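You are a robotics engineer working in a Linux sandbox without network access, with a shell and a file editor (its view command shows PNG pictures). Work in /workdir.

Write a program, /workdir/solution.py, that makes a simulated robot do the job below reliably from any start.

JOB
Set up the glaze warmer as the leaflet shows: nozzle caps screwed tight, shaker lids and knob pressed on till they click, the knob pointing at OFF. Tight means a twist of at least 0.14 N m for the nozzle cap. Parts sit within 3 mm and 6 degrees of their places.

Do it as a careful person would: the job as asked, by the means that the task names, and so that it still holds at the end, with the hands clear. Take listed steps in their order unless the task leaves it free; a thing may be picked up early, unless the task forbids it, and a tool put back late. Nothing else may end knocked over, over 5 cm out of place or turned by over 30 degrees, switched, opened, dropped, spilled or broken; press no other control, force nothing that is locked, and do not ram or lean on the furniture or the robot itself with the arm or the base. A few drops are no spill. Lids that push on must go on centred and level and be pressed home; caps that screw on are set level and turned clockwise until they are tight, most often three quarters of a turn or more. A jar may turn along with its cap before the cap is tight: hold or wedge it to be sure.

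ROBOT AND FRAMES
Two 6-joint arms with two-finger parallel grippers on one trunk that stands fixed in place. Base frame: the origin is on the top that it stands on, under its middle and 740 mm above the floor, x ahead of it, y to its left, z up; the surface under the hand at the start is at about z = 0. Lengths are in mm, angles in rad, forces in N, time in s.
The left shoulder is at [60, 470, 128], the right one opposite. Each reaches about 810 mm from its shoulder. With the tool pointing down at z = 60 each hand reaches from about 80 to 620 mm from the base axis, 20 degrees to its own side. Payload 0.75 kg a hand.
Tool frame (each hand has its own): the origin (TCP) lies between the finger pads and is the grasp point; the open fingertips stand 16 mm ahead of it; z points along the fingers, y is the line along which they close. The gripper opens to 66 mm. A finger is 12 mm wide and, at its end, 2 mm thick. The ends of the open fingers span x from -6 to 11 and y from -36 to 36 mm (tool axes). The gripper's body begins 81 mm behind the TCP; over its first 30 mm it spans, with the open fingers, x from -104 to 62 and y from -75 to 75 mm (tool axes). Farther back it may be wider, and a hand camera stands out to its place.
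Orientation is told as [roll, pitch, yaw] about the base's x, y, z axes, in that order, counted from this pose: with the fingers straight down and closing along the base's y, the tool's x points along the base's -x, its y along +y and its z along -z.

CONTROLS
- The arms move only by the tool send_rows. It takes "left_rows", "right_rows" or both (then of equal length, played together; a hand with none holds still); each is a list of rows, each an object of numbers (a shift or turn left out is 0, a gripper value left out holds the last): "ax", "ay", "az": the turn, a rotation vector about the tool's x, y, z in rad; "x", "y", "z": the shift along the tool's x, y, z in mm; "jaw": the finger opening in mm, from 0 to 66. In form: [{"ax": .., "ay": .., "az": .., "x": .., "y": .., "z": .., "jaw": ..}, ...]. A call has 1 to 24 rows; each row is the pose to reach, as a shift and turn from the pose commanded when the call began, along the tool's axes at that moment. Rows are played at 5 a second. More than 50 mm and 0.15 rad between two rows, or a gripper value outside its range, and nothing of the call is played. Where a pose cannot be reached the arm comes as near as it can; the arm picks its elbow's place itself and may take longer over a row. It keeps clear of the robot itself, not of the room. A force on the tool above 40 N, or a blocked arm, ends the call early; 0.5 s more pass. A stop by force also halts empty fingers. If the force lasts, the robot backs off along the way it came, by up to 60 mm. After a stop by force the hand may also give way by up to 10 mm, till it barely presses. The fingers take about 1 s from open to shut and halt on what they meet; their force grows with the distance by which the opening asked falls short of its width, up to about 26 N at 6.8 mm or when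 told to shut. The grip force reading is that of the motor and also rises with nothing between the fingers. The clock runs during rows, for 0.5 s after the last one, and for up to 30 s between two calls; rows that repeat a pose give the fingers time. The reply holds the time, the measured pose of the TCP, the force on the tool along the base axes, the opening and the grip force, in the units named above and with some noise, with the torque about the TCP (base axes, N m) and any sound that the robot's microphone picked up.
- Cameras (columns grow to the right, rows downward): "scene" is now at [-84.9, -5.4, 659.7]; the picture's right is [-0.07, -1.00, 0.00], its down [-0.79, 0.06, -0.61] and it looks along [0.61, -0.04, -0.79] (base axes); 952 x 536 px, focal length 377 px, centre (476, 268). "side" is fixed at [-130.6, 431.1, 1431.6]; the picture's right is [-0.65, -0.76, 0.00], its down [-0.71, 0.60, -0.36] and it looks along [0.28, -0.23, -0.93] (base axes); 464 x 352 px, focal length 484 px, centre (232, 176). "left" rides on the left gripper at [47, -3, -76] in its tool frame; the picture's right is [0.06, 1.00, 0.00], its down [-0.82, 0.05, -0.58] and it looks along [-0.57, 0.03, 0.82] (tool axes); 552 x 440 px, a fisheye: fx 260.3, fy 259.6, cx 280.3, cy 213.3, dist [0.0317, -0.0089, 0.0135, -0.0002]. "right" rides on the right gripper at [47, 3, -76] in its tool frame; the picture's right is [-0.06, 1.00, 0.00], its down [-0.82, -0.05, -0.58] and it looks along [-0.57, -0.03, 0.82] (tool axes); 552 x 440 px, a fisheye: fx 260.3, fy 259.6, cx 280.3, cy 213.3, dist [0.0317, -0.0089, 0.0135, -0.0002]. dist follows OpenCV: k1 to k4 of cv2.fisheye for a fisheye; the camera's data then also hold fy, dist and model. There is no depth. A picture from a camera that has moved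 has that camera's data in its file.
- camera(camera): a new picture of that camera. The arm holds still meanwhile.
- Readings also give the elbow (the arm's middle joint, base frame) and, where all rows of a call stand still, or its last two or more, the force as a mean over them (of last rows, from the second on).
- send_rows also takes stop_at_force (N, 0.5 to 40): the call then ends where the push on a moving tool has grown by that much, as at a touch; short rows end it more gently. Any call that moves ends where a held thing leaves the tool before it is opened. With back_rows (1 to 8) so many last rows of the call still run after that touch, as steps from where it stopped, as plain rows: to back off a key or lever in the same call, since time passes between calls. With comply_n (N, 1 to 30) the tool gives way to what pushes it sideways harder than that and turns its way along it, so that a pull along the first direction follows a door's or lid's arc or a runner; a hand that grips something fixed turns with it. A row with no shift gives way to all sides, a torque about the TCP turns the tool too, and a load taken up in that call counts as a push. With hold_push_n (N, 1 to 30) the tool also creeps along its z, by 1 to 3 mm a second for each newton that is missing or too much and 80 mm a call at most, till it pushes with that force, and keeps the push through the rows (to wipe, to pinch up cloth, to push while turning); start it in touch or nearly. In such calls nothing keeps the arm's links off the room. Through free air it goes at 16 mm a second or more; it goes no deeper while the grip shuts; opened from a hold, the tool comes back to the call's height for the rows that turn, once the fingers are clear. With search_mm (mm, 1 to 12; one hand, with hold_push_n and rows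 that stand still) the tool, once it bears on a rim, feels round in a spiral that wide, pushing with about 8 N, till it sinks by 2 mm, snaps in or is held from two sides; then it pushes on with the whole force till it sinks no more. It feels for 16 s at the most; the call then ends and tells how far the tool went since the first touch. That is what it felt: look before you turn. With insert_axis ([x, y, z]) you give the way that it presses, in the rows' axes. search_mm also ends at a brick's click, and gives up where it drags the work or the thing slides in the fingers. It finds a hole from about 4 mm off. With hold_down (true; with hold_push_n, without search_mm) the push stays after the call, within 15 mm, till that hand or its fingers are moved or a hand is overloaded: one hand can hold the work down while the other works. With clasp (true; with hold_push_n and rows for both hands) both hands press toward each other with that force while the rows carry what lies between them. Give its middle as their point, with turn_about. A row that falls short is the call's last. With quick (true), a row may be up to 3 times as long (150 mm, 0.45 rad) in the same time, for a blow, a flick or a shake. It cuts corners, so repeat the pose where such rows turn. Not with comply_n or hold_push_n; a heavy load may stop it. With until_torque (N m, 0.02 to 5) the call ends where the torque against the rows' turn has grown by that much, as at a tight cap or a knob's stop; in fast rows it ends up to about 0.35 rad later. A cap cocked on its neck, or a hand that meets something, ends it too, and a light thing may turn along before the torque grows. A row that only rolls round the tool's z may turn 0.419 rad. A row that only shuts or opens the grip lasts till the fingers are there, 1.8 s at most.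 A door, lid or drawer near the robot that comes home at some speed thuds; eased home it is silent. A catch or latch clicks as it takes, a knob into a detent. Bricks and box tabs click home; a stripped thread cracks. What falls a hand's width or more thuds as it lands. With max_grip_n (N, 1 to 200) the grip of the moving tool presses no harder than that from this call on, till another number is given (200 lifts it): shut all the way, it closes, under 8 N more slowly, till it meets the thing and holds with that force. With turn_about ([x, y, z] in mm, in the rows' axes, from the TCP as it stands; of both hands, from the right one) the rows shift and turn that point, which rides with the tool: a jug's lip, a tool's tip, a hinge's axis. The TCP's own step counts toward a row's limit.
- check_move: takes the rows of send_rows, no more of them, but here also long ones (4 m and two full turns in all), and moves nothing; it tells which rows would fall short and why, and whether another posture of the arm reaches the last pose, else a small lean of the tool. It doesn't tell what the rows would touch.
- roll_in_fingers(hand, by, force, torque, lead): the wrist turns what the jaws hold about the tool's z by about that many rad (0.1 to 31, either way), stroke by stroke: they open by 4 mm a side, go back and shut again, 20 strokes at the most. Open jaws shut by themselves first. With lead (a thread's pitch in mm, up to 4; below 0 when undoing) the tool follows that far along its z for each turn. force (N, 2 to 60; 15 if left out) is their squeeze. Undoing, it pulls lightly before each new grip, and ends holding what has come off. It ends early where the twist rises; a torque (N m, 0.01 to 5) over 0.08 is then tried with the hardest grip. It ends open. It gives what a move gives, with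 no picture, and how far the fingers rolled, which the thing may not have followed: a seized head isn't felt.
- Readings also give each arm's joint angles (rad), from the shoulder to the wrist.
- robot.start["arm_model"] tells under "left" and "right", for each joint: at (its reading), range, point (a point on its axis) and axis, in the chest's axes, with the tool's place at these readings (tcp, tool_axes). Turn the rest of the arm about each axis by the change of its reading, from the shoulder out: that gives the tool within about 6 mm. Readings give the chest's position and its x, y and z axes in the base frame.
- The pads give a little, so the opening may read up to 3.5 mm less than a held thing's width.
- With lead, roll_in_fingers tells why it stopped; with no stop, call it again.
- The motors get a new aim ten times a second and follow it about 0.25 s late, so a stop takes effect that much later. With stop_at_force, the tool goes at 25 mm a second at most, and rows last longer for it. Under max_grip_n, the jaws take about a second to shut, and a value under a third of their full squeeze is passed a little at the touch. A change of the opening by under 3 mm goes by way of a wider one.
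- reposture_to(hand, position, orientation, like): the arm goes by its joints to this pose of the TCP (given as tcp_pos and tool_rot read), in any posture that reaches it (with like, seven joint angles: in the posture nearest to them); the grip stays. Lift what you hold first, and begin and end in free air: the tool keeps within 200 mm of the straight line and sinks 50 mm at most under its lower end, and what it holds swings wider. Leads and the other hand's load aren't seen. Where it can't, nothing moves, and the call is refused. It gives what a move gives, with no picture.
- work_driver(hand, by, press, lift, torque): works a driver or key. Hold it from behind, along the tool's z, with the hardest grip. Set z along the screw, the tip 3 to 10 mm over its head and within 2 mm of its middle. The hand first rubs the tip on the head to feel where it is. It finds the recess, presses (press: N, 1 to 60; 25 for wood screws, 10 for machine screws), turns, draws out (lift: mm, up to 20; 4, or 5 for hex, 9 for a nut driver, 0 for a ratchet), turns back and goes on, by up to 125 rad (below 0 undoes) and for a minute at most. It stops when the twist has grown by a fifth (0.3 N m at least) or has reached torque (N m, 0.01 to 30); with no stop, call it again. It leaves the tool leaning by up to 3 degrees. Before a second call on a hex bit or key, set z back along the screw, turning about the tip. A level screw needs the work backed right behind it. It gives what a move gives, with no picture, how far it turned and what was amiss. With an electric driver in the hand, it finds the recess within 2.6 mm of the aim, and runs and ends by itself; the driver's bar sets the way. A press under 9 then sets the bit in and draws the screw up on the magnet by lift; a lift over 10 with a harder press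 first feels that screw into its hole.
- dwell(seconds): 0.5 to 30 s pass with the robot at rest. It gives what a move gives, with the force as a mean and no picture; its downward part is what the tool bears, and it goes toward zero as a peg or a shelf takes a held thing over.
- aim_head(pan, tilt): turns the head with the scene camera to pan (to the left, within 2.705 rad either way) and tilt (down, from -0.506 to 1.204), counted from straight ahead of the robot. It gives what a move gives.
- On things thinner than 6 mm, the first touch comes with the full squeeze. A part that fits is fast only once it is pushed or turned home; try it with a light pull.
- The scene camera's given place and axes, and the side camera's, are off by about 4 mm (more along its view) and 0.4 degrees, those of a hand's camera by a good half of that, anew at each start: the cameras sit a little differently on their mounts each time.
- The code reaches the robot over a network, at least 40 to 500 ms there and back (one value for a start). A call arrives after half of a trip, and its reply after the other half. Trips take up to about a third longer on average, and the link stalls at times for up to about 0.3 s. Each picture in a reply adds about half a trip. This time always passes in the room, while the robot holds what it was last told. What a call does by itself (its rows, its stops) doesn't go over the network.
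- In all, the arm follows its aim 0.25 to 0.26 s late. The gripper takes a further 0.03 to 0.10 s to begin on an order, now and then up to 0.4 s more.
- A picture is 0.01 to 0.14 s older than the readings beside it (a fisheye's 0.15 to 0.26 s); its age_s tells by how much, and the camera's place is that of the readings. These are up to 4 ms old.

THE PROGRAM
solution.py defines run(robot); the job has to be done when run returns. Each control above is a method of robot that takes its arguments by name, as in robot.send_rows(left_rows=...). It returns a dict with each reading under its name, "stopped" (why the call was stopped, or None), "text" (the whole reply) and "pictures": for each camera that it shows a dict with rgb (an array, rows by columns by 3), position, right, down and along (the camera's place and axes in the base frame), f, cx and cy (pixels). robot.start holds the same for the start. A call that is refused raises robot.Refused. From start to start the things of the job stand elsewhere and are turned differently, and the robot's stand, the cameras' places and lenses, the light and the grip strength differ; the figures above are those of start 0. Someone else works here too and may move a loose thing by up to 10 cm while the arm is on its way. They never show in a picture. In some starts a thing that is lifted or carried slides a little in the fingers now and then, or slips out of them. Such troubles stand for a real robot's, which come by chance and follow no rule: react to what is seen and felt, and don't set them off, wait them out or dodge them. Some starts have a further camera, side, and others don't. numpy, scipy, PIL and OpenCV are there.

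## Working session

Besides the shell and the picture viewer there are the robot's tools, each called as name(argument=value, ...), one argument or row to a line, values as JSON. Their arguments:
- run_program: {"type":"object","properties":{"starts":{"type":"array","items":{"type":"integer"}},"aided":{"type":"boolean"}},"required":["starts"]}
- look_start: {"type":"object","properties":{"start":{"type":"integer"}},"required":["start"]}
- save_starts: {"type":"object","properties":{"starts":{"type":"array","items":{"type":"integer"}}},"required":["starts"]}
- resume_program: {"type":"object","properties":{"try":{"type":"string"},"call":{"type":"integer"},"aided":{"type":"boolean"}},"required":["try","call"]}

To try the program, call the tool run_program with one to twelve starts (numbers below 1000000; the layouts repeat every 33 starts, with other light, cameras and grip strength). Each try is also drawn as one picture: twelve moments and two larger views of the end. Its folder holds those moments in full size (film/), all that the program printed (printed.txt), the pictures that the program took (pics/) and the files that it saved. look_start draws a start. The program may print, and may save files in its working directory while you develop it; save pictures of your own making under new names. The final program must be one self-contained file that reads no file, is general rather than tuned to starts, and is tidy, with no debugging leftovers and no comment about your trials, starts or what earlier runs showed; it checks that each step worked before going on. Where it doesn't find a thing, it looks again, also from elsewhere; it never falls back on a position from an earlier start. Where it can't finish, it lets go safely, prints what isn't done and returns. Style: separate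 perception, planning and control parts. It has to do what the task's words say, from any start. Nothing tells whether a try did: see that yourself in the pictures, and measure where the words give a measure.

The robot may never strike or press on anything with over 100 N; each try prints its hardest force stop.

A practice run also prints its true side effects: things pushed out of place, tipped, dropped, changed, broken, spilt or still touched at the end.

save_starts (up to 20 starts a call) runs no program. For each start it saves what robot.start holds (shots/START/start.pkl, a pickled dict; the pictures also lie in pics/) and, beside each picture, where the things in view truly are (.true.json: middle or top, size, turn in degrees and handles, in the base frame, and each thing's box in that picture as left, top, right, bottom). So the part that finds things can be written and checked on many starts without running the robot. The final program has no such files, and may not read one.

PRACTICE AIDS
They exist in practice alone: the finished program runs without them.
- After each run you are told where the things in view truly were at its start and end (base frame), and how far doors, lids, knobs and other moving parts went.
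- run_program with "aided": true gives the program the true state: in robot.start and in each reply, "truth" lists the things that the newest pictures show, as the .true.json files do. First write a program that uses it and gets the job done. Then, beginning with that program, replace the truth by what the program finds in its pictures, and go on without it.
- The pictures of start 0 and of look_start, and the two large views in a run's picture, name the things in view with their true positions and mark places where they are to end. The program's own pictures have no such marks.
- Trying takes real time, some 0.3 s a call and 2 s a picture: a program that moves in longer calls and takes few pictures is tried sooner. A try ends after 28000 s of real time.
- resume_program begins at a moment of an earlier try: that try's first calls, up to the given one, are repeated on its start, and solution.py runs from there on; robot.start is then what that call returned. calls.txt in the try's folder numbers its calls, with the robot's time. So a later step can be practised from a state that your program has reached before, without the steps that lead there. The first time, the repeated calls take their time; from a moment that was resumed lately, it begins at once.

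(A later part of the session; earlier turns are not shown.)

```bash
cd /workdir && cat src/i_job.py
```

```text
# ======================================================================================
# Control: handling parts under the hand's camera
# ======================================================================================

class Worker:
    """One arm at work: it gets about, and takes, fits, fastens and leaves parts."""
    TIGHT = 0.2             # N m beyond the wrist's friction
    THREAD = 4 * np.pi      # rad that a cap takes to run down its bottle's neck
    CAP_SQUEEZE = 21        # N

    def __init__(self, arm, eyes):
        self.arm, self.hand, self.eyes, self.world = arm, arm.hand, eyes, eyes.world

    # ---- getting about

    def travel(self, joints, jaw=None):
        """Goes to a posture.  A load is lifted clear first, and each knock so far makes the arm keep higher.
        Where no way is free, it only eases out to its parking place."""
        lift = 24 * (self.hand.load is not None) + 48 * self.arm.drives.knocks
        legs, free = route(self.world, self.hand, joints, max(self.hand.gap, jaw or 0), lift)
        if not free and joints is not PARKED:
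            self.park()
            raise Setback(f"the {self.hand.name} arm finds no free way")
        #D note(' route', self.hand.name, 'gap', *('%.1f' % Room(self.world, self.hand).all_gaps(leg, self.hand.gap).min() for leg in legs), 'z', *('%.0f' % self.hand.chain.forward(leg[0])[2, 3] for leg in legs), '%.0f' % self.hand.chain.forward(joints)[2, 3], 'top %.0f' % self.hand.chain.forward(np.vstack(legs))[:, 2, 3].max())
        #D if not free: note('PRINT easing out')
        self.arm.move(*legs, jaw=jaw, speed=44 if free else 15)

    def slide(self, *tools, **options):
        """Goes through tool poses on straight lines."""
        legs = itertools.pairwise([self.hand.tool, *tools])
        self.arm.move(*(straight(self.hand, start, end)[1:] for start, end in legs), **options)

    def steer(self, tool, pivot, tolerance, tries, above=6):
        """Brings the tool to a pose from so far above, till its point `pivot` is within `tolerance` sideways.
        It settles for a little less with each try, and tells whether it got there."""
        hand, point = self.hand, pose(position=pivot)
        start, goal = (within_reach(hand, shifted(tool, height * Z), pivot) for height in (above, 0))
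        for attempt in range(tries + 1):
            if attempt:
                self.arm.run_up(start, goal)
            miss = twist_between(hand.tool @ point, hand.tool_at(goal) @ point) / (1 + 0.25 * attempt)
            #D note('  steer', miss/UN * (1 + 0.25 * attempt))
            if length(miss[3:5]) < tolerance and abs(miss[5]) < 1.5 and length(miss[:3]) < 1.5 * DEG * tolerance:
                return True
        return False

    def lower(self, tool, step):
        """Goes down to a pose in steps of up to so many mm, till something holds the tool up."""
        hand = self.hand
        for joints in straight(hand, hand.tool, tool, step=step)[1:]:
            self.arm.move([joints], speed=8, free=False)
            if hand.tool[2, 3] - hand.tool_at(joints)[2, 3] > min(0.65 * step, 5):
                return

    def unfold(self):
        """Leaves the starting pose upward and swings out of the head camera's view."""
        waist, *_, wrist = self.hand.joints
        self.arm.move([np.r_[waist, RAISED, wrist], np.r_[0, RAISED, 0], PARKED], jaw=FULL_GAP)

    def park(self):
        if abs(self.hand.joints - PARKED).max() > 0.1:
            self.travel(PARKED)

    def look(self, focus=()):
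        self.eyes.look(self.hand, focus)
        if self.world.warmer.support < 0.3:
            raise Setback("the warmer isn't seen where it was")
        for part in focus:
            if part.seated and part.support < 0.35:
                part.seated = False
                raise Setback(f"the {part.kind.name} isn't seen in its place")

    def views(self, targets, distance):
        """Pictures of those of the targets that this arm can get a view of."""
        pictures = []
        for target in targets:
            joints = viewpoint(self.world, self.hand, target, distance)
            if joints is not None:
                with contextlib.suppress(Setback):
                    self.travel(joints, None if self.hand.load else FULL_GAP)
                    pictures.append(self.eyes.look(self.hand))
        self.park()
        return pictures

    # ---- taking and leaving parts

    def locate(self, part):
        """The part's pose as seen now, which must be near the one expected."""
        expected = part.pose
        self.look([part])
        part.pose = nearest_spin(part.kind, part.pose, expected)
        change = twist_between(expected, part.pose)
        if not part.known or length(change[:3]) > 15 * DEG or length(change[3:]) > 12:
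            raise Setback(f"the {part.kind.name} isn't where it was")
        return part.pose

    def take(self, part, grip, force=200):
        """Grips a part, even if the arm stops just short of the planned pose, as it may next to its own foot."""
        room, tool = Room(self.world, self.hand, without=[part]), part.pose @ grip.pose
        opening = best_opening(room, tool, grip.width + grip.spare)
        self.travel(within_reach(self.hand, stand_off(room, tool, 65)), opening)
        try:
            self.slide(self.locate(part) @ grip.pose @ pose(position=-0.5 * Z), speed=20)
            self.steer(self.locate(part) @ grip.pose, PINCH, 1.4, tries=3)
        except OutOfReach:
            miss = carry(self.locate(part) @ grip.pose, PINCH) - carry(self.hand.tool, PINCH)
            #D note('PRINT short', miss @ self.hand.tool[:3, :3])
            if length(miss) > 4.5:
                raise
        self.seize(part, grip, force)

    def seize(self, part, grip, force):
        seen = inverse(self.hand.tool) @ part.pose
        self.arm.grip(0, force)
        #D note(' gap', self.hand.gap, grip.width, grip.spare)
        if not max(grip.width - 5.5, EMPTY_GAP) < self.hand.gap < grip.width + grip.spare + 2.5:
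            self.let_go(part, max(grip.width, self.hand.gap))
            raise Setback(f"the fingers missed the {part.kind.name}")
        self.hand.take_hold(part, seen)

    def let_go(self, part, width, widest=FULL_GAP):
        """Opens the fingers round a part and draws them back."""
        room = Room(self.world, self.hand, without=[part])
        self.arm.grip(min(best_opening(room, self.hand.tool, width), max(widest, width + 9)))
        self.hand.load = None
        self.slide(stand_off(room, self.hand.tool, 55), speed=20)

    def bring(self, transfer, height):
        """Carries the load to some height above where it is to be left, and returns that pose."""
        hand, stop = self.hand, transfer.stop
        arrival = stop.pose if stop.arrival is None else stop.arrival
        place = nearest_spin(hand.load.kind, arrival, transfer.release @ hand.hold)
        self.travel(within_reach(hand, shifted(place, height * Z) @ inverse(hand.hold), hand.hold[:3, 3]))
        return place

    def set_down(self, transfer):
        hand, part = self.hand, self.hand.load
        place = self.bring(transfer, 20)
        self.look()
        self.steer(shifted(place, 9 * Z) @ inverse(hand.hold), hand.hold[:3, 3], 2, tries=1)
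        self.lower(shifted(hand.tool, (place[2, 3] - 1 - (hand.tool @ hand.hold)[2, 3]) * Z), 6)
        part.pose = self.world.nearest_rest(part.kind, hand.tool @ hand.hold)
        part.doubt = spread([0.1 * DEG, 0.1 * DEG, 3 * DEG], [3, 3, 0.15])
        self.let_go(part, hand.gap)
        self.look([part])

    # ---- putting parts into their seats

    def watch(self, seat):
        """The load's pose as seen now."""
        hand, before = self.hand, self.hand.seized
        self.look([] if seat.host.kind in (WARMER, INSERT) else [seat.host])
        if hand.load.support < 0.3:
            raise Setback(f"the {seat.kind.name} isn't seen in the fingers")
        if length(twist_between(before, hand.seized)[:3]) > 10 * DEG:
            raise Setback(f"the {seat.kind.name} has slid in the fingers")
        return hand.tool @ hand.hold

    def mount(self, seat, transfer):
        """Puts the load into its seat.  A long part that is partly in goes on from there at first, and the
        thermometer always does, since it would drag the plate out with it."""
        like = self.hand.tool @ self.hand.hold
        afresh = seat.kind.squat or seat.tries > 3 and seat.kind is not THERMOMETER
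        gates = [gate for gate in seat.gates if afresh or not seat.is_past(gate, like)]
        if gates == seat.gates:
            like = self.bring(transfer, seat.depth + 25)
        self.watch(seat)
        for gate in gates:
            self.enter(seat, gate, like)
        if seat.kind in PRESSED:
            self.press_home(seat)
        elif seat.kind is not CAP:
            self.sink(seat, like)

    def has_lodged(self, seat):
        """Whether the load has clicked on or is so deep in its seat that it had better be let go than pulled at."""
        hand = self.hand
        deep = not seat.kind.squat and seat.is_past(seat.gates[-1], hand.tool @ hand.hold)
        return deep or self.arm.drives.clicked

    def enter(self, seat, gate, like):
        """Tries the load into an opening, lightly, till it is seen inside.  Each time it aims a little more
        aside, and makes up for how the earlier strokes have strayed; a lid tends to stray outward."""
        hand = self.hand
        strayed = 0.15 * (seat.kind is LID) * unit((seat.pose[:3, 3] - hand.chain.shoulder) * [1, 1, 0])
        tolerance, tries, above = (0.8, 8, 2.5) if gate.across else (0.4, 12, 6)
        for attempt in range(8):
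            aside = 0.45 * np.sqrt(attempt) * about(2, 2.4 * attempt)[0] - strayed / (attempt + 0.3)
            aim = np.r_[DEG * np.sin(1.9 * attempt) * Z, aside]
            for last in (False, True):
                poses = gate.way_in(seat.kind, twisted(seat.nearest(like), aim), hand.chain.shoulder)
                hovering = poses[0] @ inverse(hand.hold)
                there = self.steer(hovering, hand.hold[:3, 3], tolerance, tries if last else 1, above)
                reached = (hand.tool @ hand.hold)[:3, 3]
                #D if last and not there: note('PRINT not there')
                if last and there:
                    start = pose(poses[0][:3, :3], np.r_[poses[0][:2, 3], reached[2]])
                    #D note('  aimed', twist_between(hand.tool @ hand.hold, poses[0])/UN)
                    self.slide(*(poses[1:] @ inverse(start) @ hand.tool), speed=10 if gate.across else 5, free=False)
                place = self.watch(seat)
            heights = seat.foot_heights(place) - gate.height
            #D note(' PECK', seat.label, attempt, '%.1f %.1f' % (heights.min(), heights.max()))
            if seat.is_past(gate, place) or self.arm.drives.clicked:
                return
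            if not gate.across:
                strayed[:2] += np.clip(place[:2, 3] - reached[:2], -1.5, 1.5)
            self.slide(shifted(hand.tool, (8 - heights.min()) * Z), speed=8, free=False)
        raise Setback(f"the {seat.kind.name} doesn't go in")

    def sink(self, seat, like):
        """Lowers the load to the bottom of its seat.  Where it sticks, it is eased off and aimed deeper."""
        hand = self.hand
        for attempt in range(3):
            if attempt:
                self.slide(shifted(hand.tool, 4 * Z), speed=8, free=False)
            self.lower(shifted(seat.nearest(like), -1.5 * (1 + attempt) * Z) @ inverse(hand.hold), 20)
            if seat.foot_heights(self.watch(seat)).max() < 2 + seat.kind.radius / 50:
                return
        raise Setback(f"the {seat.kind.name} sticks on its way in")

    # ---- fastening

    def press_home(self, seat):
        """Presses the load on, ever harder as long as it is seen to sit level, till it clicks.  The push is
        kept, lest the hand pull it off."""
        hand, place = self.hand, self.hand.tool @ self.hand.hold
        for force in (10, 16, 22):
            height = seat.foot_heights(place).mean()
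            if tilt_of(place) > 7 * DEG or height < -3:
                break
            self.arm.press(within_reach(hand, shifted(hand.tool, -height * Z)), force)
            #D note(' press', force, self.arm.drives.clicked, seat.foot_heights(hand.tool @ hand.hold).mean().round(1), DEV.last[hand.name + '_force'])
            if self.arm.drives.clicked:
                return
            place = self.watch(seat)
        raise Setback(f"the {seat.label} doesn't click")

    def screw(self, seat, grip):
        """Turns the held cap clockwise till it has run down its thread and binds under two grips in a row.
        If it binds at the very start, it may be cocked and is turned back first."""
        twists, bound_at = [], -np.inf
        for _ in range(28):
            self.watch(seat)
            path, angle = self.round_cap(seat, 1.5)
            if angle < 0.2:
                self.wind_back(grip, 5.6)
            elif self.binds(seat, path, twists):
                if self.THREAD < seat.turned < bound_at + 1:
                    #D note(' TIGHT %.2f %.2f' % (seat.turned, self.hand.twist))
                    print(f"The {seat.label} binds at {self.hand.twist:.2f} N m.")
                    return
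                if seat.turned > np.pi:
                    bound_at = seat.turned
                    self.wind_back(grip, 1.5)
                else:
                    path, angle = self.round_cap(seat, -1.5)
                    self.arm.move(path, speed=30, free=False)
                    seat.turned += angle
        raise Setback(f"the {seat.label} doesn't get tight")

    def round_cap(self, seat, angle):
        """Postures that turn the held cap about its bottle's neck, and the angle that they cover."""
        hand, place, cap = self.hand, seat.pose, self.hand.tool @ self.hand.hold
        upright = shifted(nearest_spin(CAP, place, cap), (cap[2, 3] - place[2, 3]) * Z)
        return turning(hand, upright @ inverse(hand.hold), place[:3, 3], angle, sink=1.4 * max(angle, 0))

    def binds(self, seat, path, twists):
        """Turns along a path in short strokes, till the twist exceeds the earlier ones by a tight cap's."""
        hand, path = self.hand, path[1:]
        while len(path):
            before, (stroke, path) = hand.tool, np.split(path, [2 if seat.turned > self.THREAD - 0.4 else 4])
            self.arm.move(stroke, speed=30, free=False)
            seat.turned -= twist_between(before, hand.tool)[2]
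            twists.append(hand.twist)
            #D note(' TURN %.2f %.2f gap %.1f h %.1f' % (seat.turned, hand.twist, hand.gap, seat.foot_heights(hand.tool @ hand.hold).mean()))
            if hand.twist > self.TIGHT + np.clip(np.median(twists), 0.06, 0.15):
                return True
        return False

    def wind_back(self, grip, angle):
        """Opens the fingers, turns the wrist back round the cap, and grips it anew."""
        hand, cap = self.hand, self.hand.load
        cap.pose, cap.doubt, cap.seated = hand.tool @ hand.hold, snug(CAP), True
        path, _ = turning(hand, shifted(hand.tool, 2 * Z), cap.pose[:3, 3], -angle)
        self.arm.grip(grip.width + 18)
        hand.load = None
        self.arm.move(path)
        like = hand.tool @ inverse(grip.pose)
        self.steer(nearest_spin(CAP, self.locate(cap), like) @ grip.pose, PINCH, 0.9, tries=4)
        self.seize(cap, grip, self.CAP_SQUEEZE)


# ======================================================================================
# The job
# ======================================================================================

class Job:
    """Works through the leaflet's steps."""
    TRIES, KNOCKS = 9, 8

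    def __init__(self, robot):
        self.world = World(robot.start)
        self.drives = Drives(robot, self.world)
        self.eyes = Eyes(self.drives.call, self.world)
        self.workers = {hand: Worker(arm, self.eyes) for hand, arm in self.drives.arms.items()}
        self.seats = seats_of(self.world)

    def overview(self):
        for worker in self.workers.values():
            worker.park()
        for pan, tilt in ((0.0, 1.02), (0.25, 0.9), (-0.25, 0.9)):
            self.drives.call("aim_head", pan=pan, tilt=tilt)
            picture = self.eyes.overview()
            if picture:
                return picture
        raise Setback("the warmer isn't to be seen")

    def survey(self, scatter=0):
        """Looks over the whole table with all cameras for the parts that are missing or doubtful."""
        pictures = [self.overview()]
        for hand, worker in self.workers.items():
            side = [1, -hand.chain.sense, 1]
            by_warmer = np.multiply([(-60, 140, 0), (140, 170, 0), (170, 400, 0)], side)
            targets = np.r_[carry(self.world.warmer.pose, by_warmer), np.multiply([(210, 380, 0)], side)]
            pictures += worker.views(targets + scatter * RANDOM.normal(size=targets.shape) * [1, 1, 0], 330)
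        for part in self.world.standing():
            part.known = part.seated or not part.support < 0.68
        self.eyes.search(pictures, self.world.parts)
        #D for p in self.world.parts: note('found', p.kind.name, p.known, p.centre, '%.0f %.2f' % (tilt_of(p.pose)/DEG, p.support))

    def find(self, kind):
        """A loose part of this kind.  If none is known, it is sought where it was last seen, then everywhere."""
        parts = [part for part in self.world.parts
                 if part.kind is kind and all(seat.part is not part for seat in self.seats)]
        if not any(part.known for part in parts):
            self.world.astray.add(kind)
            place, pictures = parts[0].centre * [1, 1, 0], [self.overview()]
            for hand, worker in self.workers.items():
                if 150 < length(place - hand.chain.shoulder) < 620 and place[0] > 50:
                    pictures += worker.views([place], 280)
            self.eyes.search(pictures, parts, place, 250)
        if not any(part.known for part in parts):
            self.survey(scatter=40)
        part = max(parts, key=lambda part: (self.world.holder(part) is not None, part.known, part.centre[1]))
        if not part.known:
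            raise Setback(f"the {kind.name} isn't to be seen")
        return part

    def inspect(self, seat):
        """Looks whether a part that was last seen at a seat sits in it."""
        middle = carry(seat.pose, seat.kind.centre)
        for part, (hand, worker) in itertools.product(self.world.parts, self.workers.items()):
            near = length((part.centre - middle)[:2]) < 25
            if part.kind is seat.kind and near and not (seat.part or self.world.holder(part)):
                joints = viewpoint(self.world, hand, middle, 170 + seat.kind.radius / 2)
                if joints is not None:
                    self.workers[self.world.other(hand)].park()
                    worker.travel(joints, FULL_GAP)
                    self.confirm(hand, seat, part)

    def confirm(self, hand, seat, part):
        """Gives the seat its part if the hand's camera sees it there.  A tight cap sits as well as its
        bottle does, and a missing one may ride on a bottle that leans and has to be put right first."""
        part.pose, part.known, part.seated = in_place = seat.home, True, True
        tight = seat.kind is CAP and seat.fast
        seat.part = part if tight or self.eyes.confirm(hand, part) else None
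        #D note('SEATED' if seat.part else 'NOT SEATED', seat.label)
        doubtful = tight or seat.kind is CAP and seat.part is None
        if doubtful and not (seat.host.seated and self.eyes.confirm(hand, seat.host)):
            seat.part, (part.pose, part.known, part.seated) = None, in_place
            raise Setback(f"the {seat.host.kind.name} doesn't stand upright in its well")

    def fetch(self, part, seat):
        """Has a part in one hand so that it can go to the seat, after what stop-overs that takes."""
        goal = seat.stop()
        for _ in range(5):
            planner, held = Planner(self.world, part, whim=max(seat.tries - 2, 0)), self.world.holder(part)
            transfer = planner.onward(goal) if held else planner.transfer(goal)
            if transfer is None:
                break
            #D note('PLAN', part.kind.name, transfer.hand.name, 'final' if transfer.stop is goal else transfer.stop.pose[:3, 3], 'cost %.1f' % transfer.cost, 'lean %.0f %.0f' % (180-tilt_of(part.pose @ transfer.grip.pose)/DEG, 180-tilt_of(transfer.release)/DEG), part.centre)
            self.workers[self.world.other(transfer.hand)].park()
            if not held:
                self.workers[transfer.hand].take(part, transfer.grip)
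            if transfer.stop is goal:
                return transfer
            self.workers[transfer.hand].set_down(transfer)
            if not part.known:
                raise Setback(f"the {part.kind.name} isn't where it was set down")
        part.known = self.world.holder(part) is not None
        raise Setback(f"there is no way to bring the {part.kind.name}")

    def fill(self, seat):
        transfer = self.fetch(self.find(seat.kind), seat)
        worker = self.workers[transfer.hand]
        self.drives.clicked, seat.fast, seat.turned = False, False, 0.0
        try:
            worker.mount(seat, transfer)
        except Setback:
            #D note('PRINT in mount', traceback.format_exc().splitlines()[-1][:130])
            if not worker.has_lodged(seat):
                raise
        self.leave(worker, seat)

    def tighten(self, seat):
        hand, grip = screwing_grip(self.world, seat.part)
        if hand is None:
            raise Setback(f"no hand can turn the {seat.label}")
        #D note('PLAN', seat.label, hand.name, 'final', 'cost 0', 'lean %.0f' % (180-tilt_of(grip.pose)/DEG))
        worker = self.workers[hand]
        self.workers[self.world.other(hand)].park()
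        worker.take(seat.part, grip, worker.CAP_SQUEEZE)
        try:
            worker.screw(seat, grip)
            seat.fast = True
        finally:
            if hand.load:
                self.leave(worker, seat)

    def leave(self, worker, seat):
        """Lets go of a part in its seat and checks that it sits there."""
        hand, part = worker.hand, worker.hand.load
        if seat.kind is CAP:
            seat.sunk = np.clip(-seat.foot_heights(hand.tool @ hand.hold).mean(), 0, 6)
        part.pose = seat.home
        # The fingertips have to stay on the knob's skirt: if they slid past its rim, they might pull it off.
        self.persist(functools.partial(worker.let_go, part, hand.gap, 26 if seat.kind is KNOB else FULL_GAP), 3)
        seat.fast |= seat.kind in PRESSED and self.drives.clicked
        self.confirm(hand, seat, part)
        if seat.part is None:
            raise Setback(f"the {seat.label} doesn't sit in its place")

    def complete(self, seat):
        """Takes a seat from whatever state it is in to done."""
        if self.world.warmer.support < 0.3:
            self.survey()
        self.put_down_loads(keep=seat.kind if seat.tries % 4 else None)
        self.inspect(seat)
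        if seat.part and seat.kind in PRESSED and not seat.fast:
            seat.part.seated, seat.part = False, None
        if seat.part is None:
            self.fill(seat)
        if seat.kind is CAP and not seat.fast:
            self.tighten(seat)

    def put_down_loads(self, keep=None):
        """Sets down what the hands hold, but for a part of the kind `keep` that is well seen."""
        for hand, worker in self.workers.items():
            if hand.load and (hand.load.kind is not keep or hand.load.support < 0.3):
                transfer = Planner(self.world, hand.load).onward()
                if transfer is None:
                    raise Setback(f"there is no place for the {hand.load.kind.name}")
                self.workers[self.world.other(hand)].park()
                worker.set_down(transfer)

    def take_stock(self):
        """After a setback: what has left the fingers is missing, what is still in them is looked at anew,
        and what has left its seat is loose."""
        for hand in self.workers:
            part = hand.load
            if part and hand.gap < EMPTY_GAP:
                part.pose, part.known, hand.load = hand.tool @ hand.hold, False, None
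            elif part:
                self.eyes.look(hand)
        for seat in self.seats:
            if seat.part and not seat.part.seated:
                seat.part = None

    def persist(self, step, tries=1):
        """Takes a step, again after each setback, and tells whether it got through.  A fit or a plan that
        has nothing to go on counts as a setback too."""
        for _ in range(tries):
            try:
                step()
                return True
            except (Setback, ValueError) as setback:
                print(f"Setback: {setback}.")
                self.take_stock()
        return False

    def next_seat(self):
        """The first seat in the leaflet's order that is still to be done and can be, or None."""
        return next((seat for seat in self.seats if not seat.done and seat.tries < self.TRIES
                     #D and wanted(seat)
                     and (seat.host is self.world.warmer or seat.host.seated)), None)

    def work(self):
        while (seat := self.next_seat()) and self.drives.knocks < self.KNOCKS:
            seat.tries += 1
            self.persist(functools.partial(self.complete, seat))

    def review(self):
        """Looks once more at each of the topmost parts, now that the work round it is done."""
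        for seat in reversed(self.seats[:-1]):
            topmost = all(other.host is not seat.part for other in self.seats)
            if seat.done and topmost and self.drives.knocks < self.KNOCKS:
                seat.part, seat.tries = None, 0
                self.work()

    def run(self):
        for worker in self.workers.values():
            self.persist(worker.unfold, 2)
        if self.persist(self.survey, 2):
            self.work()
            self.review()
        self.persist(self.put_down_loads, 3)
        for worker in self.workers.values():
            self.persist(worker.park, 3)
        undone = [seat.label for seat in self.seats if not seat.done]
        print("Not done: " + ", ".join(undone) if undone else "The glaze warmer is set up.")


def run(robot):
    Job(robot).run()
```

```bash
cd /workdir && cat src/g_plan.py
```

```text
# ======================================================================================
# Planning: clearance, grips, stop-overs and routes
# ======================================================================================

class Cloud:
    """Points on a moving shape, in clusters so that far ones can be skipped."""

    def __init__(self, points, count):
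        seeds = farthest_apart(points, count)
        groups = [points[cdist(points, seeds).argmin(1) == k] for k in range(len(seeds))]
        self.points = np.array([np.resize(group, (max(map(len, groups)), 3)) for group in groups], np.float32)
        self.middles = (self.points.min(1) + self.points.max(1)) / 2
        self.radii = length(self.points - self.middles[:, None]).max(1)


@functools.cache
def finger_cloud(gap):
    tip, root = FINGER_SOLIDS
    points = np.r_[tip.corners, tip.points[tip.points[:, 2] > -36], farthest_apart(root.points, 30)] + Y * gap / 2
    return Cloud(np.r_[points, points * [1, -1, 1]], 12)


@functools.cache
def load_cloud(kind):
    return Cloud(kind.outside, 6)


GRIPPER_CLOUD = Cloud(np.vstack([box_points(box, 17) for box in GRIPPER_BOXES]), 24)
FAR = 25.0


class Room:
    """Tells how far one arm and its load keep from everything else, up to FAR.  With `alone`, the other
    arm is taken to be parked."""

    def __init__(self, world, hand, without=(), alone=False):
        self.hand, other = hand, world.other(hand)
        posture = PARKED if alone else other.joints
        self.obstacles = [(world.warmer.pose, box) for box in ROOM_BOUNDS]
        self.obstacles += [(thing.pose, box) for thing in (world.warmer, world.leaflet, *world.standing())
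                           if thing not in without for box in thing.kind.bounds]
        self.obstacles += [(other.tool_at(posture), (*box, 0)) for box in (*GRIPPER_BOXES, (-28, 28, -58, 58, -82, 16))]
        self.obstacles += [(pose(position=middle), (-radius, radius) * 3 + (radius,))
                           for middle, radius in zip(other.link_balls(posture)[8:], other.LINK_RADII[8:])]
        posts = sorted([*ROBOT_POSTS, MAST], key=lambda post: post[1] * hand.chain.shoulder[1])
        self.obstacles += [(np.eye(4), (x - r, x + r, y - r, y + r, 0, top, r)) for x, y, r, top in posts]
        self.own_foot = sum(post[1] * hand.chain.shoulder[1] > 0 for post in posts)

    def gaps(self, cloud, poses):
        """The distance of a cloud from each obstacle (columns) for each pose (rows)."""
        result = np.full((len(poses), len(self.obstacles)), FAR)
        middles = carry(poses, cloud.middles)
        for column, (frame, box) in enumerate(self.obstacles):
            back = inverse(frame)
            rows, groups = np.nonzero(box_distance(carry(back, middles), box) < cloud.radii + FAR)
            if len(rows):
                points = carry((back @ poses[rows]).astype(np.float32), cloud.points[groups])
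                np.minimum.at(result[:, column], rows, box_distance(points, np.float32(box)).min(1))
        return result

    def link_gaps(self, joints):
        """The distance of the arm from each obstacle but its own foot, for each posture."""
        balls = self.hand.link_balls(joints)
        return np.transpose([(box_distance(carry(inverse(frame), balls), box) - self.hand.LINK_RADII).min(1)
                             for frame, box in self.obstacles[:-self.own_foot]])

    def body_gap(self, tools, joints):
        """The least distance of the gripper's body and of the arm, for each pose."""
        return np.c_[self.link_gaps(joints), self.gaps(GRIPPER_CLOUD, tools)].min(1)

    def foot_gap(self, joints, opening):
        """How far the gripper is from being kept off the arm's own foot, in each posture and on its way up."""
        chain = self.hand.chain
        balls, foot = (np.r_[half, half * [1, -1, 1, 1]]
                       for half in (np.r_[FINGER_BALLS + [0, opening / 2, 0, 0], BODY_BALLS], FOOT_BALLS))
        apart = (carry(chain.forward(joints), balls[:, :3]) - chain.shoulder * [1, 1, 0])[..., None, :] - foot[:, :3]
        return (length(np.maximum(apart, [-np.inf, -np.inf, 0])) - balls[:, 3:] - foot[:, 3]).min((-1, -2))

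    def all_gaps(self, joints, opening):
        """The distances of all pieces of the arm and of its load from each obstacle, for each posture."""
        hand, tools = self.hand, self.hand.tool_at(joints)
        gaps = np.c_[self.link_gaps(joints), self.gaps(GRIPPER_CLOUD, tools), self.foot_gap(joints, opening),
                     self.gaps(finger_cloud(round(opening)), tools)]
        return np.c_[gaps, self.gaps(load_cloud(hand.load.kind), tools @ hand.hold)] if hand.load else gaps


def within_reach(hand, tool, pivot=PINCH):
    """Joint angles for a tool pose; where it is out of reach, the tool leans outward about `pivot`."""
    point = carry(tool, pivot)
    sideways = unit(cross(point - hand.chain.shoulder, Z))
    leans = turn(np.outer(np.linspace(0, 1, 40) ** 1.6 * 1.2, sideways))
    joints = hand.joints_for(pose(leans, point - leans @ point) @ tool)
    if abs(joints[0, 5]) > 2.5:
        joints[:, 5] = joints[0, 5] + wrapped(joints[:, 5] - joints[0, 5])
    slack = hand.chain.slack(joints * [1, 1, 1, 1, 1, 0])
    return np.clip(joints[np.minimum(slack, 0).argmax()], hand.chain.LOW, hand.chain.HIGH)


def straight(hand, start, end, step=12):
    """Postures that take the tool from one pose to another, with the fingertips on a straight line."""
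    start, end = (tool @ pose(position=PINCH) for tool in (start, end))
    twist = twist_between(start, end)
    count = int(max(length(twist[3:]) / step, length(twist[:3]) / 0.15)) + 1
    path = np.array([within_reach(hand, twisted(start, twist * k / count) @ pose(position=-PINCH))
                     for k in range(count + 1)])
    path[:, 5] = np.clip(np.unwrap(path[:, 5]), hand.chain.LOW[5], hand.chain.HIGH[5])
    return path


def finely(path, step=0.04):
    return np.vstack([path[:1]] + [np.linspace(a, b, int(abs((b - a) * [1, 1, 1, 0.6, 0.6, 0.3]).max() / step) + 2)[1:]
                                   for a, b in zip(path, path[1:])])


PARKED = np.array([0.0, -0.45, 1.55, 0.0, 1.75, 0.0])
# Shoulder, elbow, forearm roll and wrist pitch for swinging the arm round: held high, and drawn in.
RAISED, TUCKED = [-0.1, 1.2, 0, 1.85], [-0.75, 1.9, 0, 1.75]


def swung(shape, start, end):
    """Postures between two others in which the arm swings round in this shape."""
    return [np.r_[joints[0], shape, (start[5] + end[5]) / 2] for joints in (start, end)]


def aside(waist, start, end):
    """Postures between two others that swing the arm aside and turn the wrist there."""
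    return [np.r_[waist, joints[1:]] for joints in (start, end)]


DETOURS = [lambda start, end: [], *(functools.partial(swung, shape) for shape in (RAISED, TUCKED)),
           *(functools.partial(aside, waist) for waist in (0.2, 0.6))]


def rising(hand, joints, slant, plumb):
    """Postures that lift the tool from this one in steps of 12 mm: straight up by `plumb`, and then, if the
    arm is folded, at a slant away from its shoulder."""
    tool = hand.tool_at(joints)
    outward = slant * (joints[2] > 1.8) * unit((tool[:3, 3] - hand.chain.shoulder) * [1, 1, 0])
    path = np.array([within_reach(hand, shifted(tool, height * Z + max(height - plumb, 0) * outward))
                     for height in np.arange(0, max(350 - tool[2, 3], 1), 12)])
    path[:, 5] = np.clip(np.unwrap(path[:, 5]) - path[0, 5] + joints[5], hand.chain.LOW[5], hand.chain.HIGH[5])
    return np.r_[[joints], path[1:]]


def ways_up(room, joints):
    """Three ways of lifting the tool; those that keep the elbow off the walls come first."""
    ways = [rising(room.hand, joints, *shape) for shape in ((0, 0), (0.4, 24), (0.9, 24), (1.1, 0))]
    return sorted(ways, key=lambda way: -min(room.link_gaps(way).min(), 10))[:3]


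def route(world, hand, goal, opening, lift):
    """Paths of postures, up, across and down to the goal, that rise by at least `lift` at both ends and else
    keep as low as is safe, and whether they are free; if none are, they are those that brush things least."""
    room, ends, barred = Room(world, hand), np.array([hand.joints, goal]), 1e4
    levels, best, least_lack = hand.tool_at(ends)[:, 2, 3], None, np.inf
    at_ends = np.maximum(room.all_gaps(ends, opening), [[-np.inf], [0]])
    lifts = zip(*(ways_up(room, end) for end in ends))
    for detour, rises, height in itertools.product(DETOURS, lifts, range(int(min(levels.min() + lift, 340)), 370, 30)):
        up, down = (rise[:1 + int(max(height - level, lift) / 12)] for rise, level in zip(rises, levels))
        across = [up[-1], *detour(up[-1], down[-1]), down[-1]]
        legs = [finely(np.array(leg)) for leg in (up, across, down[::-1]) if len(leg) > 1]
        places, gaps = hand.chain.forward(np.vstack(legs))[:, :3, 3], room.all_gaps(np.vstack(legs), opening)
        offsets = [places - place for place in places[[0, -1]]]
        needed, wanted = (np.min([gap - 3 + 0.3 * np.maximum(length(offset * weights) - 10, 0)[:, None]
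                                  for gap, offset in zip(at_ends, offsets)], axis=0) for weights in (1, [2, 2, 1]))
        brush = max((np.minimum(needed - 5, 2) - gaps).max(), 0)
        lack = length(np.maximum(np.minimum(wanted, 22) - gaps, 0).max(0)) + 20 * brush + barred * (brush > 5)
        if lack < least_lack - 1:
            best, least_lack = legs, lack
        if least_lack < 1:
            break
    return best, least_lack < barred


def viewpoint(world, hand, target, distance):
    """A free posture in which a hand's camera has the target well above the fingertips, or None."""
    room, offset = Room(world, hand), (target - hand.chain.shoulder) * [1, 1, 0]
    sight = hand.mount[:3, 3] + distance * unit([-0.2, 0, 1])
    for lean in np.clip((length(offset) - 200) / 448, -0.3, 0.3) + np.array([0, -0.2, 0.2, -0.4, -0.6]):
        rotation = about(2, heading(offset)) @ about(1, -lean) @ DOWN
        joints = within_reach(hand, pose(rotation, target - rotation @ sight), sight)
        wrist = hand.chain.links(joints)[2][-1]
        if (wrist - hand.chain.shoulder) @ unit(offset) > 70 and room.all_gaps(joints[None], FULL_GAP).min() > 20:
            return joints
    return None


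def stand_off(room, tool, distance):
    """The tool's pose drawn back along its fingers, by `distance` or as far as there is room."""
    poses = tool @ pose(position=np.outer([1, 0.75, 0.5], -distance * Z))
    joints = np.array([within_reach(room.hand, drawn) for drawn in poses])
    return poses[np.minimum(room.body_gap(room.hand.tool_at(joints), joints), 10).argmax()]


def best_opening(room, tool, width):
    """How wide the fingers had best open round a part, between its neighbours."""
    joints = within_reach(room.hand, tool)

    def cost(gap):
        return crowding(room.gaps(finger_cloud(round(gap)), tool[None]), 8, np.inf).sum() \
            + 3 * crowding(room.foot_gap(joints, gap), 16, np.inf) - 0.1 * gap

    return min((min(width + extra, FULL_GAP) for extra in (22, 16, 12, 9)), key=cost)


def turning(hand, tool, centre, angle, sink=0.0):
    """Postures that turn the tool clockwise about the upright through `centre`, by `angle` or as far as
    the joints go, and the angle that they cover."""
    shares = np.linspace(0, 1, int(abs(angle) / 0.08) + 2)
    path = hand.joints_for(np.array([shifted(turned_about(tool, -angle * share * Z, centre), -sink * share * Z)
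                                     for share in shares]))
    path[:, 5] = np.unwrap(np.r_[hand.joints[5], path[:, 5]])[1:]
    slack = hand.chain.slack(path)
    count = np.argmax(np.r_[slack < min(slack[0], 0.03) - 0.01, True])
    return np.clip(path[:count], hand.chain.LOW, hand.chain.HIGH), angle * shares[count - 1]


def screwing_grip(world, cap):
    """The hand, and its grip on a seated cap, that turn the cap farthest in one stroke."""
    options = []
    for hand in world.hands:
        room = Room(world, hand, without=[cap], alone=True)
        for grip in grips(*CAP_GRIP, (0,), (0, 4, 8, 12, 18)):
            tools = pose(about(2, -0.1 * np.arange(126)), cap.pose[:3, 3]) @ grip.pose
            joints = hand.joints_for(tools, 1)
            free = (hand.chain.slack(joints) > 0.12) & (room.all_gaps(joints, grip.width + 14).min(1) > 2)
            blocked = np.flatnonzero(np.r_[True, ~free, True])
            first, count = blocked[np.diff(blocked).argmax()], np.diff(blocked).max() - 1
            if count:
                merit = 0.1 * count + 2 * joints[first, 2] + 6 * tilt_of(grip.pose)
                options.append((merit, hand, Grip(inverse(cap.pose) @ tools[first], grip.width)))
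    return max(options, key=lambda option: option[0], default=(0, None, None))[1:]


@dataclass(eq=False)
class Stop:
    """A pose at which a part is taken or left.  It is let go in the pose `arrival` if that differs,
    and comes straight down over the last `depth`.  Fingers that come at it with a `cant` tip it
    square to their pads as they shut."""
    pose: np.ndarray
    arrival: np.ndarray = None
    depth: float = 6.0
    cost: float = 0.0
    strictness: float = 1.0
    cant: float = 0.0

    def tools(self, grip_poses, taking):
        canted = turned_about(np.eye(4), self.cant * X, PINCH)
        return (self.pose if taking or self.arrival is None else self.arrival) @ grip_poses @ canted


@dataclass(eq=False)
class Transfer:
    """One hand takes a part with a grip and leaves it at `stop`, with the tool at `release`."""
    hand: Hand
    grip: Grip
    stop: Stop
    release: np.ndarray
    cost: float


class Planner:
    """Finds the cheapest way of getting a part to its seat, if need be by setting it down on the way
    to stand it up or to pass it to the other hand."""
    STOP_COST = 5.0

    def __init__(self, world, part, whim=0.0):
        """With `whim`, the grips' costs are blurred by up to so much, so that another plan gets its turn."""
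        self.world, self.part, self.kind = world, part, part.kind
        holders = [hand for hand in world.hands if hand.load is part]
        choices = [Grip(inverse(hand.hold), hand.gap + 1.5) for hand in holders] or self.kind.grips
        self.rooms = [Room(world, hand, without=[part], alone=True) for hand in holders or world.hands]
        self.grips = self.kind.spins[:, None] @ np.array([grip.pose for grip in choices])
        self.widths, self.faces, costs = np.array([(grip.width, grip.face, grip.cost) for grip in choices]).T
        self.penalties = costs / 2 + whim * RANDOM.random(self.grips.shape[:2])

    def grip_costs(self, room, stops, taking):
        """The cost of each grip at each stop, indexed by stop, spin and grip."""
        hand = room.hand
        tools = np.array([stop.tools(self.grips, taking) for stop in stops])
        costs = np.full(tools.shape[:3], np.inf)
        index = np.array(np.nonzero((tools[..., 2, 2] < -0.45) & (abs(tools[..., 2, 1]) < 0.55)))
        index = index[:, hand.chain.slack(hand.chain.solve(tools[tuple(index)])) > -0.4]
        tools = tools[tuple(index)]
        if not len(tools):
            return costs
        depth = np.array([stop.depth for stop in stops])[index[0]]
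        joints, above = hand.joints_for(tools, 1), hand.joints_for(shifted(tools, np.outer(depth + 4, Z)), 1)
        slack = np.minimum(hand.chain.slack(joints), hand.chain.slack(above))
        keep = (slack > 0.02) & (abs(joints[:, 5]) < 2.7)
        index, tools, joints, slack = index[:, keep], tools[keep], joints[keep], slack[keep]
        strictness = np.array([stop.strictness for stop in stops])[index[0]]
        lean, stretch = np.arccos(-tools[:, 2, 2].clip(-1, 1)), np.maximum(1.1 - joints[:, 2], 0)
        total = strictness * ((lean / 0.6) ** 2 + 3 * stretch ** 2) + (tools[:, 2, 1] / 0.25) ** 2 \
            + 4 * np.maximum(1 - slack / 0.35, 0) ** 2 + 0.05 * joints[:, 5] ** 2 + 0.3 * joints[:, 3] ** 2
        drawn_back = room.link_gaps(hand.chain.solve(tools @ pose(position=-30 * Z))).min(1)
        total += crowding(np.minimum(room.body_gap(tools, joints) - 2, drawn_back + 8), 14)
        spans = self.widths[index[2]] + self.faces[index[2]] * np.abs([stop.cant for stop in stops])[index[0]]
        total[spans > FULL_GAP] = np.inf
        for span in np.unique(spans):
            same, opening = np.flatnonzero((spans == span) & np.isfinite(total)), round(min(span + 9, FULL_GAP))
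            total[same] += crowding(room.gaps(finger_cloud(opening), tools[same]), 8, 5).sum(1) \
                + 3 * crowding(room.foot_gap(joints[same], opening), 16, 3)
        costs[tuple(index)] = total
        return costs + self.penalties

    def spots(self, count):
        """Level places with room all round, spread over the table, with a cost for each."""
        places = lattice(np.arange(110, 520, 20), np.arange(-520, 521, 20), [0])
        rim = (self.kind.radius * 0.6 + 14) * about(2, np.arange(8) * np.pi / 4)[:, 0]
        ground = self.world.ground(places[:, None] + rim)
        places[:, 2] = ground[:, 0]
        places = places[(np.ptp(ground, axis=1) == 0) & (ground[:, 0] <= BOARD_TOP)]
        free = np.min([box_distance(carry(inverse(frame), places * [1, 1, 0] + 15 * Z), box)
                       for frame, box in self.rooms[0].obstacles
                       if frame is not self.world.warmer.pose or box[5] > BOARD_TOP], axis=0)
        free -= self.kind.radius * 0.6
        spots = []
        while len(spots) < count and free.max() > 22:
            best = (np.minimum(free, 60) - 0.04 * abs(places[:, 1])).argmax()
            spots.append((places[best], 3 * max(1 - free[best] / 60, 0)))
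            free[length(places - places[best]) < 75] = -1e3
        return spots

    def stopovers(self, thorough):
        """Poses in which the part can be set down on the way: upright, and if `thorough` also lying."""
        kind, stops = self.kind, []
        for place, cost in self.spots(14):
            for rest in kind.rests[:2 if thorough and not kind.squat else 1]:
                turns = 8 if rest[2, 2] < 0.99 else max(12 // kind.folds, 1)
                for rotation in about(2, np.arange(turns) * np.pi / (4 if rest[2, 2] < 0.99 else 6)) @ rest:
                    stops.append(self._resting(rotation, place, cost))
            if thorough and kind.squat:
                for upright, axis in itertools.product(stops[-turns::2], about(2, np.arange(6) * np.pi / 3)[:, 0]):
                    arrival = self.world.lowered(kind, turned_about(upright.pose, axis * 35 * DEG, place))
                    stops.append(Stop(upright.pose, arrival, cost=cost + 2))
        return self._fitting(stops)

    def _resting(self, rotation, place, cost):
        return Stop(self.world.lowered(self.kind, pose(rotation, place - rotation @ self.kind.centre)), cost=cost)

    def _fitting(self, stops):
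        """Those stops at which the whole part is over level ground and clear of other things."""
        poses = np.reshape([stop.pose for stop in stops], (-1, 4, 4))
        outline = carry(poses, self.kind.centre + 1.1 * (self.kind.outside - self.kind.centre))
        clear = self.rooms[0].gaps(load_cloud(self.kind), shifted(poses, 12 * Z)).min(1) > 10
        return list(itertools.compress(stops, clear & (np.ptp(self.world.ground(outline), axis=1) == 0)))

    def transfer(self, goal):
        """The first transfer of the best sequence, or None if there is none."""
        starts = [Stop(squared(self.part), cost=60 * cant ** 2, cant=cant) for cant in (0, 0.25, -0.25, 0.42, -0.42)]
        best = None
        for depth in range(3):
            if best is None or best.cost > depth * self.STOP_COST + 3:
                stops = self.stopovers(thorough=depth > 1) if depth else []
                best = self._cheapest(starts, stops, goal) or best
        return best

    def onward(self, goal=None):
        """The transfer for a part that is already held: to the goal if that is easy, else to the table."""
        transfer = goal and self._easiest([goal])
        if transfer and transfer.cost < 3 * self.STOP_COST:
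            return transfer
        hanging = about(2, np.arange(4) * np.pi / 2) @ DOWN @ self.rooms[0].hand.hold[:3, :3]
        stops = self.stopovers(thorough=True)
        stops += self._fitting([self._resting(rotation, place, cost + 20)
                                for place, cost in self.spots(14) for rotation in hanging])
        return self._easiest(stops) or transfer

    def _easiest(self, stops):
        costs = self.grip_costs(self.rooms[0], stops, False)[..., 0] + [[stop.cost] for stop in stops]
        if not np.isfinite(costs.min()):
            return None
        target, spin = np.unravel_index(costs.argmin(), costs.shape)
        left = stops[target].tools(self.grips[spin, 0], False)
        return Transfer(self.rooms[0].hand, Grip(self.grips[0, 0], self.widths[0]), stops[target], left, costs.min())

    def _cheapest(self, starts, stopovers, goal):
        ends, count = [*stopovers, goal], len(starts)
        taking = np.array([self.grip_costs(room, starts + stopovers, True) for room in self.rooms])
        leaving = np.array([self.grip_costs(room, ends, False) for room in self.rooms])
        tolls = np.array([stop.cost + self.STOP_COST for stop in stopovers] + [0])
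        onward = np.r_[np.full(len(stopovers), np.inf), 0]
        for _ in range(3):
            rest = leaving.min(2) + (tolls + onward)[:, None]
            totals = taking.min(2) + rest.min(1, keepdims=True)
            onward[:-1] = totals[:, count:].min((0, 2))
        totals = totals[:, :count] + [[start.cost] for start in starts]
        if not np.isfinite(totals.min()):
            return None
        side, start, grip = np.unravel_index(totals.argmin(), totals.shape)
        end = rest[side, :, grip].argmin()
        taken = starts[start].tools(self.grips[taking[side, start, :, grip].argmin(), grip], True)
        left = ends[end].tools(self.grips[leaving[side, end, :, grip].argmin(), grip], False)
        #D if start: note(' cant', self.kind.name, starts[start].cant)
        spare = self.faces[grip] * abs(starts[start].cant)
        chosen = Grip(inverse(self.part.pose) @ taken, self.widths[grip], spare=spare)
        return Transfer(self.world.hands[side], chosen, ends[end], left, totals.min())


def crowding(gaps, comfortable, brush=0.0):
    """The cost of coming so close; an overlap by up to `brush` just nudges a thing aside."""
    return np.where(gaps > -brush, 4 * np.maximum(1 - gaps / comfortable, 0) ** 2 + 3 * np.maximum(-gaps, 0), np.inf)


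def squared(part):
    """A part's pose; a round one is spun about its axis till its y axis is level."""
    return part.pose @ pose(about(2, heading(-part.pose[2]))) if part.kind.folds == ROUND else part.pose


# ======================================================================================
# Planning: the leaflet's steps
# ======================================================================================

@dataclass(eq=False)
class Gate:
    """An opening that a part's foot meets `height` above its seat and is tried into by `stroke`.  A long
    part is slanted `along` and `across` itself so that one edge or corner goes in first; it is pushed
    against the walls and then levelled.  If its middle is `guided` already, it is turned instead of
    shifted across."""
    height: float
    stroke: float
    along: float = 0.0
    across: float = 0.0
    guided: bool = False

    def way_in(self, kind, seated, shoulder):
        """The part's poses from just above the opening into it."""
        slants, halves = np.array([self.along, self.across]), kind.bounds[0, [1, 3]]
        sides = np.sign(slants) * np.sign((shoulder - seated[:3, 3]) @ seated[:3, :2])

        def at(shares, up, outward):
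            """The pose with these shares of the slants, and the lowest corner so far up and outward."""
            slopes, shift = slants * shares, sides * outward
            yaw = self.guided * sides[0] * shift[1] / halves[0]
            return seated @ pose(about(2, yaw) @ turn(cross(Z, np.r_[sides * slopes, 0])),
                                 (shift[0], 0 if self.guided else shift[1], self.height + slopes @ halves + up))

        if not slants.any():
            return [at(0, 6, 0), at(0, -self.stroke, 0)]
        dip = -1.3 * (slants * halves)[slants > 0].min()
        way = [at(1, 4.5, -3), at(1, dip, -3), at(1, dip, 1.5)]
        if self.along:
            return way + [at((1, 0), dip, (2, 1)), at(0, -self.stroke, (1.5, 0))]
        return way + [at(0, -self.stroke, 0)]


@dataclass(eq=False)
class Seat:
    """Where a part belongs: at `offset` in its host's frame.  `part` is the one that has been seen to
    sit there; it is `fast` once it has clicked or is tight.  A cap has been `turned` and has `sunk` so far."""
    label: str
    kind: Kind
    host: Thing
    offset: np.ndarray
    gates: list
    part: Thing = None
    fast: bool = False
    turned: float = 0.0
    sunk: float = 0.0
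    tries: int = 0

    @property
    def done(self):
        return self.part is not None and (self.fast or self.kind not in (CAP, *PRESSED))

    @property
    def depth(self):
        return self.gates[0].height

    @property
    def pose(self):
        entry = self.host.pose @ shifted(self.offset, self.depth * Z)
        return pose(about(2, heading(entry[:3, 0])), entry[:3, 3] - self.depth * Z)

    @property
    def home(self):
        return shifted(self.pose, -self.sunk * Z)

    def stop(self):
        return Stop(self.pose, depth=self.depth, strictness=1 if self.kind is THERMOMETER else 4)

    def nearest(self, place):
        return nearest_spin(self.kind, self.pose, place)

    def foot_heights(self, place):
        """How far the points round the part's foot lie above their places."""
        return carry(place, self.kind.shell[self.kind.shell[:, 2] < 0.5])[:, 2] - self.pose[2, 3]

    def is_past(self, gate, place):
        """Whether the part's foot is well inside a gate."""
        miss = twist_between(self.nearest(place), place)
        at_gate = miss[3:] + (gate.height - miss[5]) * place[:3, 2]
        return length(miss[:3]) < 28 * DEG and length(at_gate[:2]) < 9 \
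            and self.foot_heights(place).max() < gate.height - 0.4 * gate.stroke


def seats_of(world):
    """The seats in the leaflet's order."""
    part = {thing.kind: thing for thing in world.parts}
    warmer, plate = world.warmer, part[PLATE]
    return [
        Seat("water insert", INSERT, warmer, pose(about(2, -np.pi / 2), (42.1, 0, 34)), [Gate(58, 15, 0.06, 0.17)]),
        Seat("well plate", PLATE, part[INSERT], pose(position=52 * Z),
             [Gate(34, 12, 0, 0.22), Gate(8.6, 9, 0.055, 0.12, True)]),
        Seat("thermometer", THERMOMETER, plate, pose(position=(88.7, 0, -38)), [Gate(42, 9)]),
        *[Seat(kind.name, kind, plate, pose(position=(x, 0, -48)), [Gate(52, 8)]) for kind, x in zip(BOTTLES, WELLS)],
        *[Seat(f"cap of the {kind.name}", CAP, part[kind], pose(position=111 * Z), [Gate(7, 7)]) for kind in BOTTLES],
        *[Seat(kind.name, kind, warmer, pose(position=ring), [Gate(11, 7)]) for kind, ring in zip(SHAKERS, RINGS)],
        *[Seat(f"lid of the {kind.name}", LID, part[kind], pose(position=52 * Z), [Gate(8, 7)]) for kind in SHAKERS],
        Seat("heat knob", KNOB, warmer, pose(about(2, np.pi), SHAFT + 2 * Z), [Gate(10, 7)])]
```

```bash
cd /workdir && cp src/b_models.py /tmp/b_models_neck.py && cp /tmp/src_018/b_models.py src/b_models.py && python3 dev/make.py dev
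```

```text
2974 lines
```

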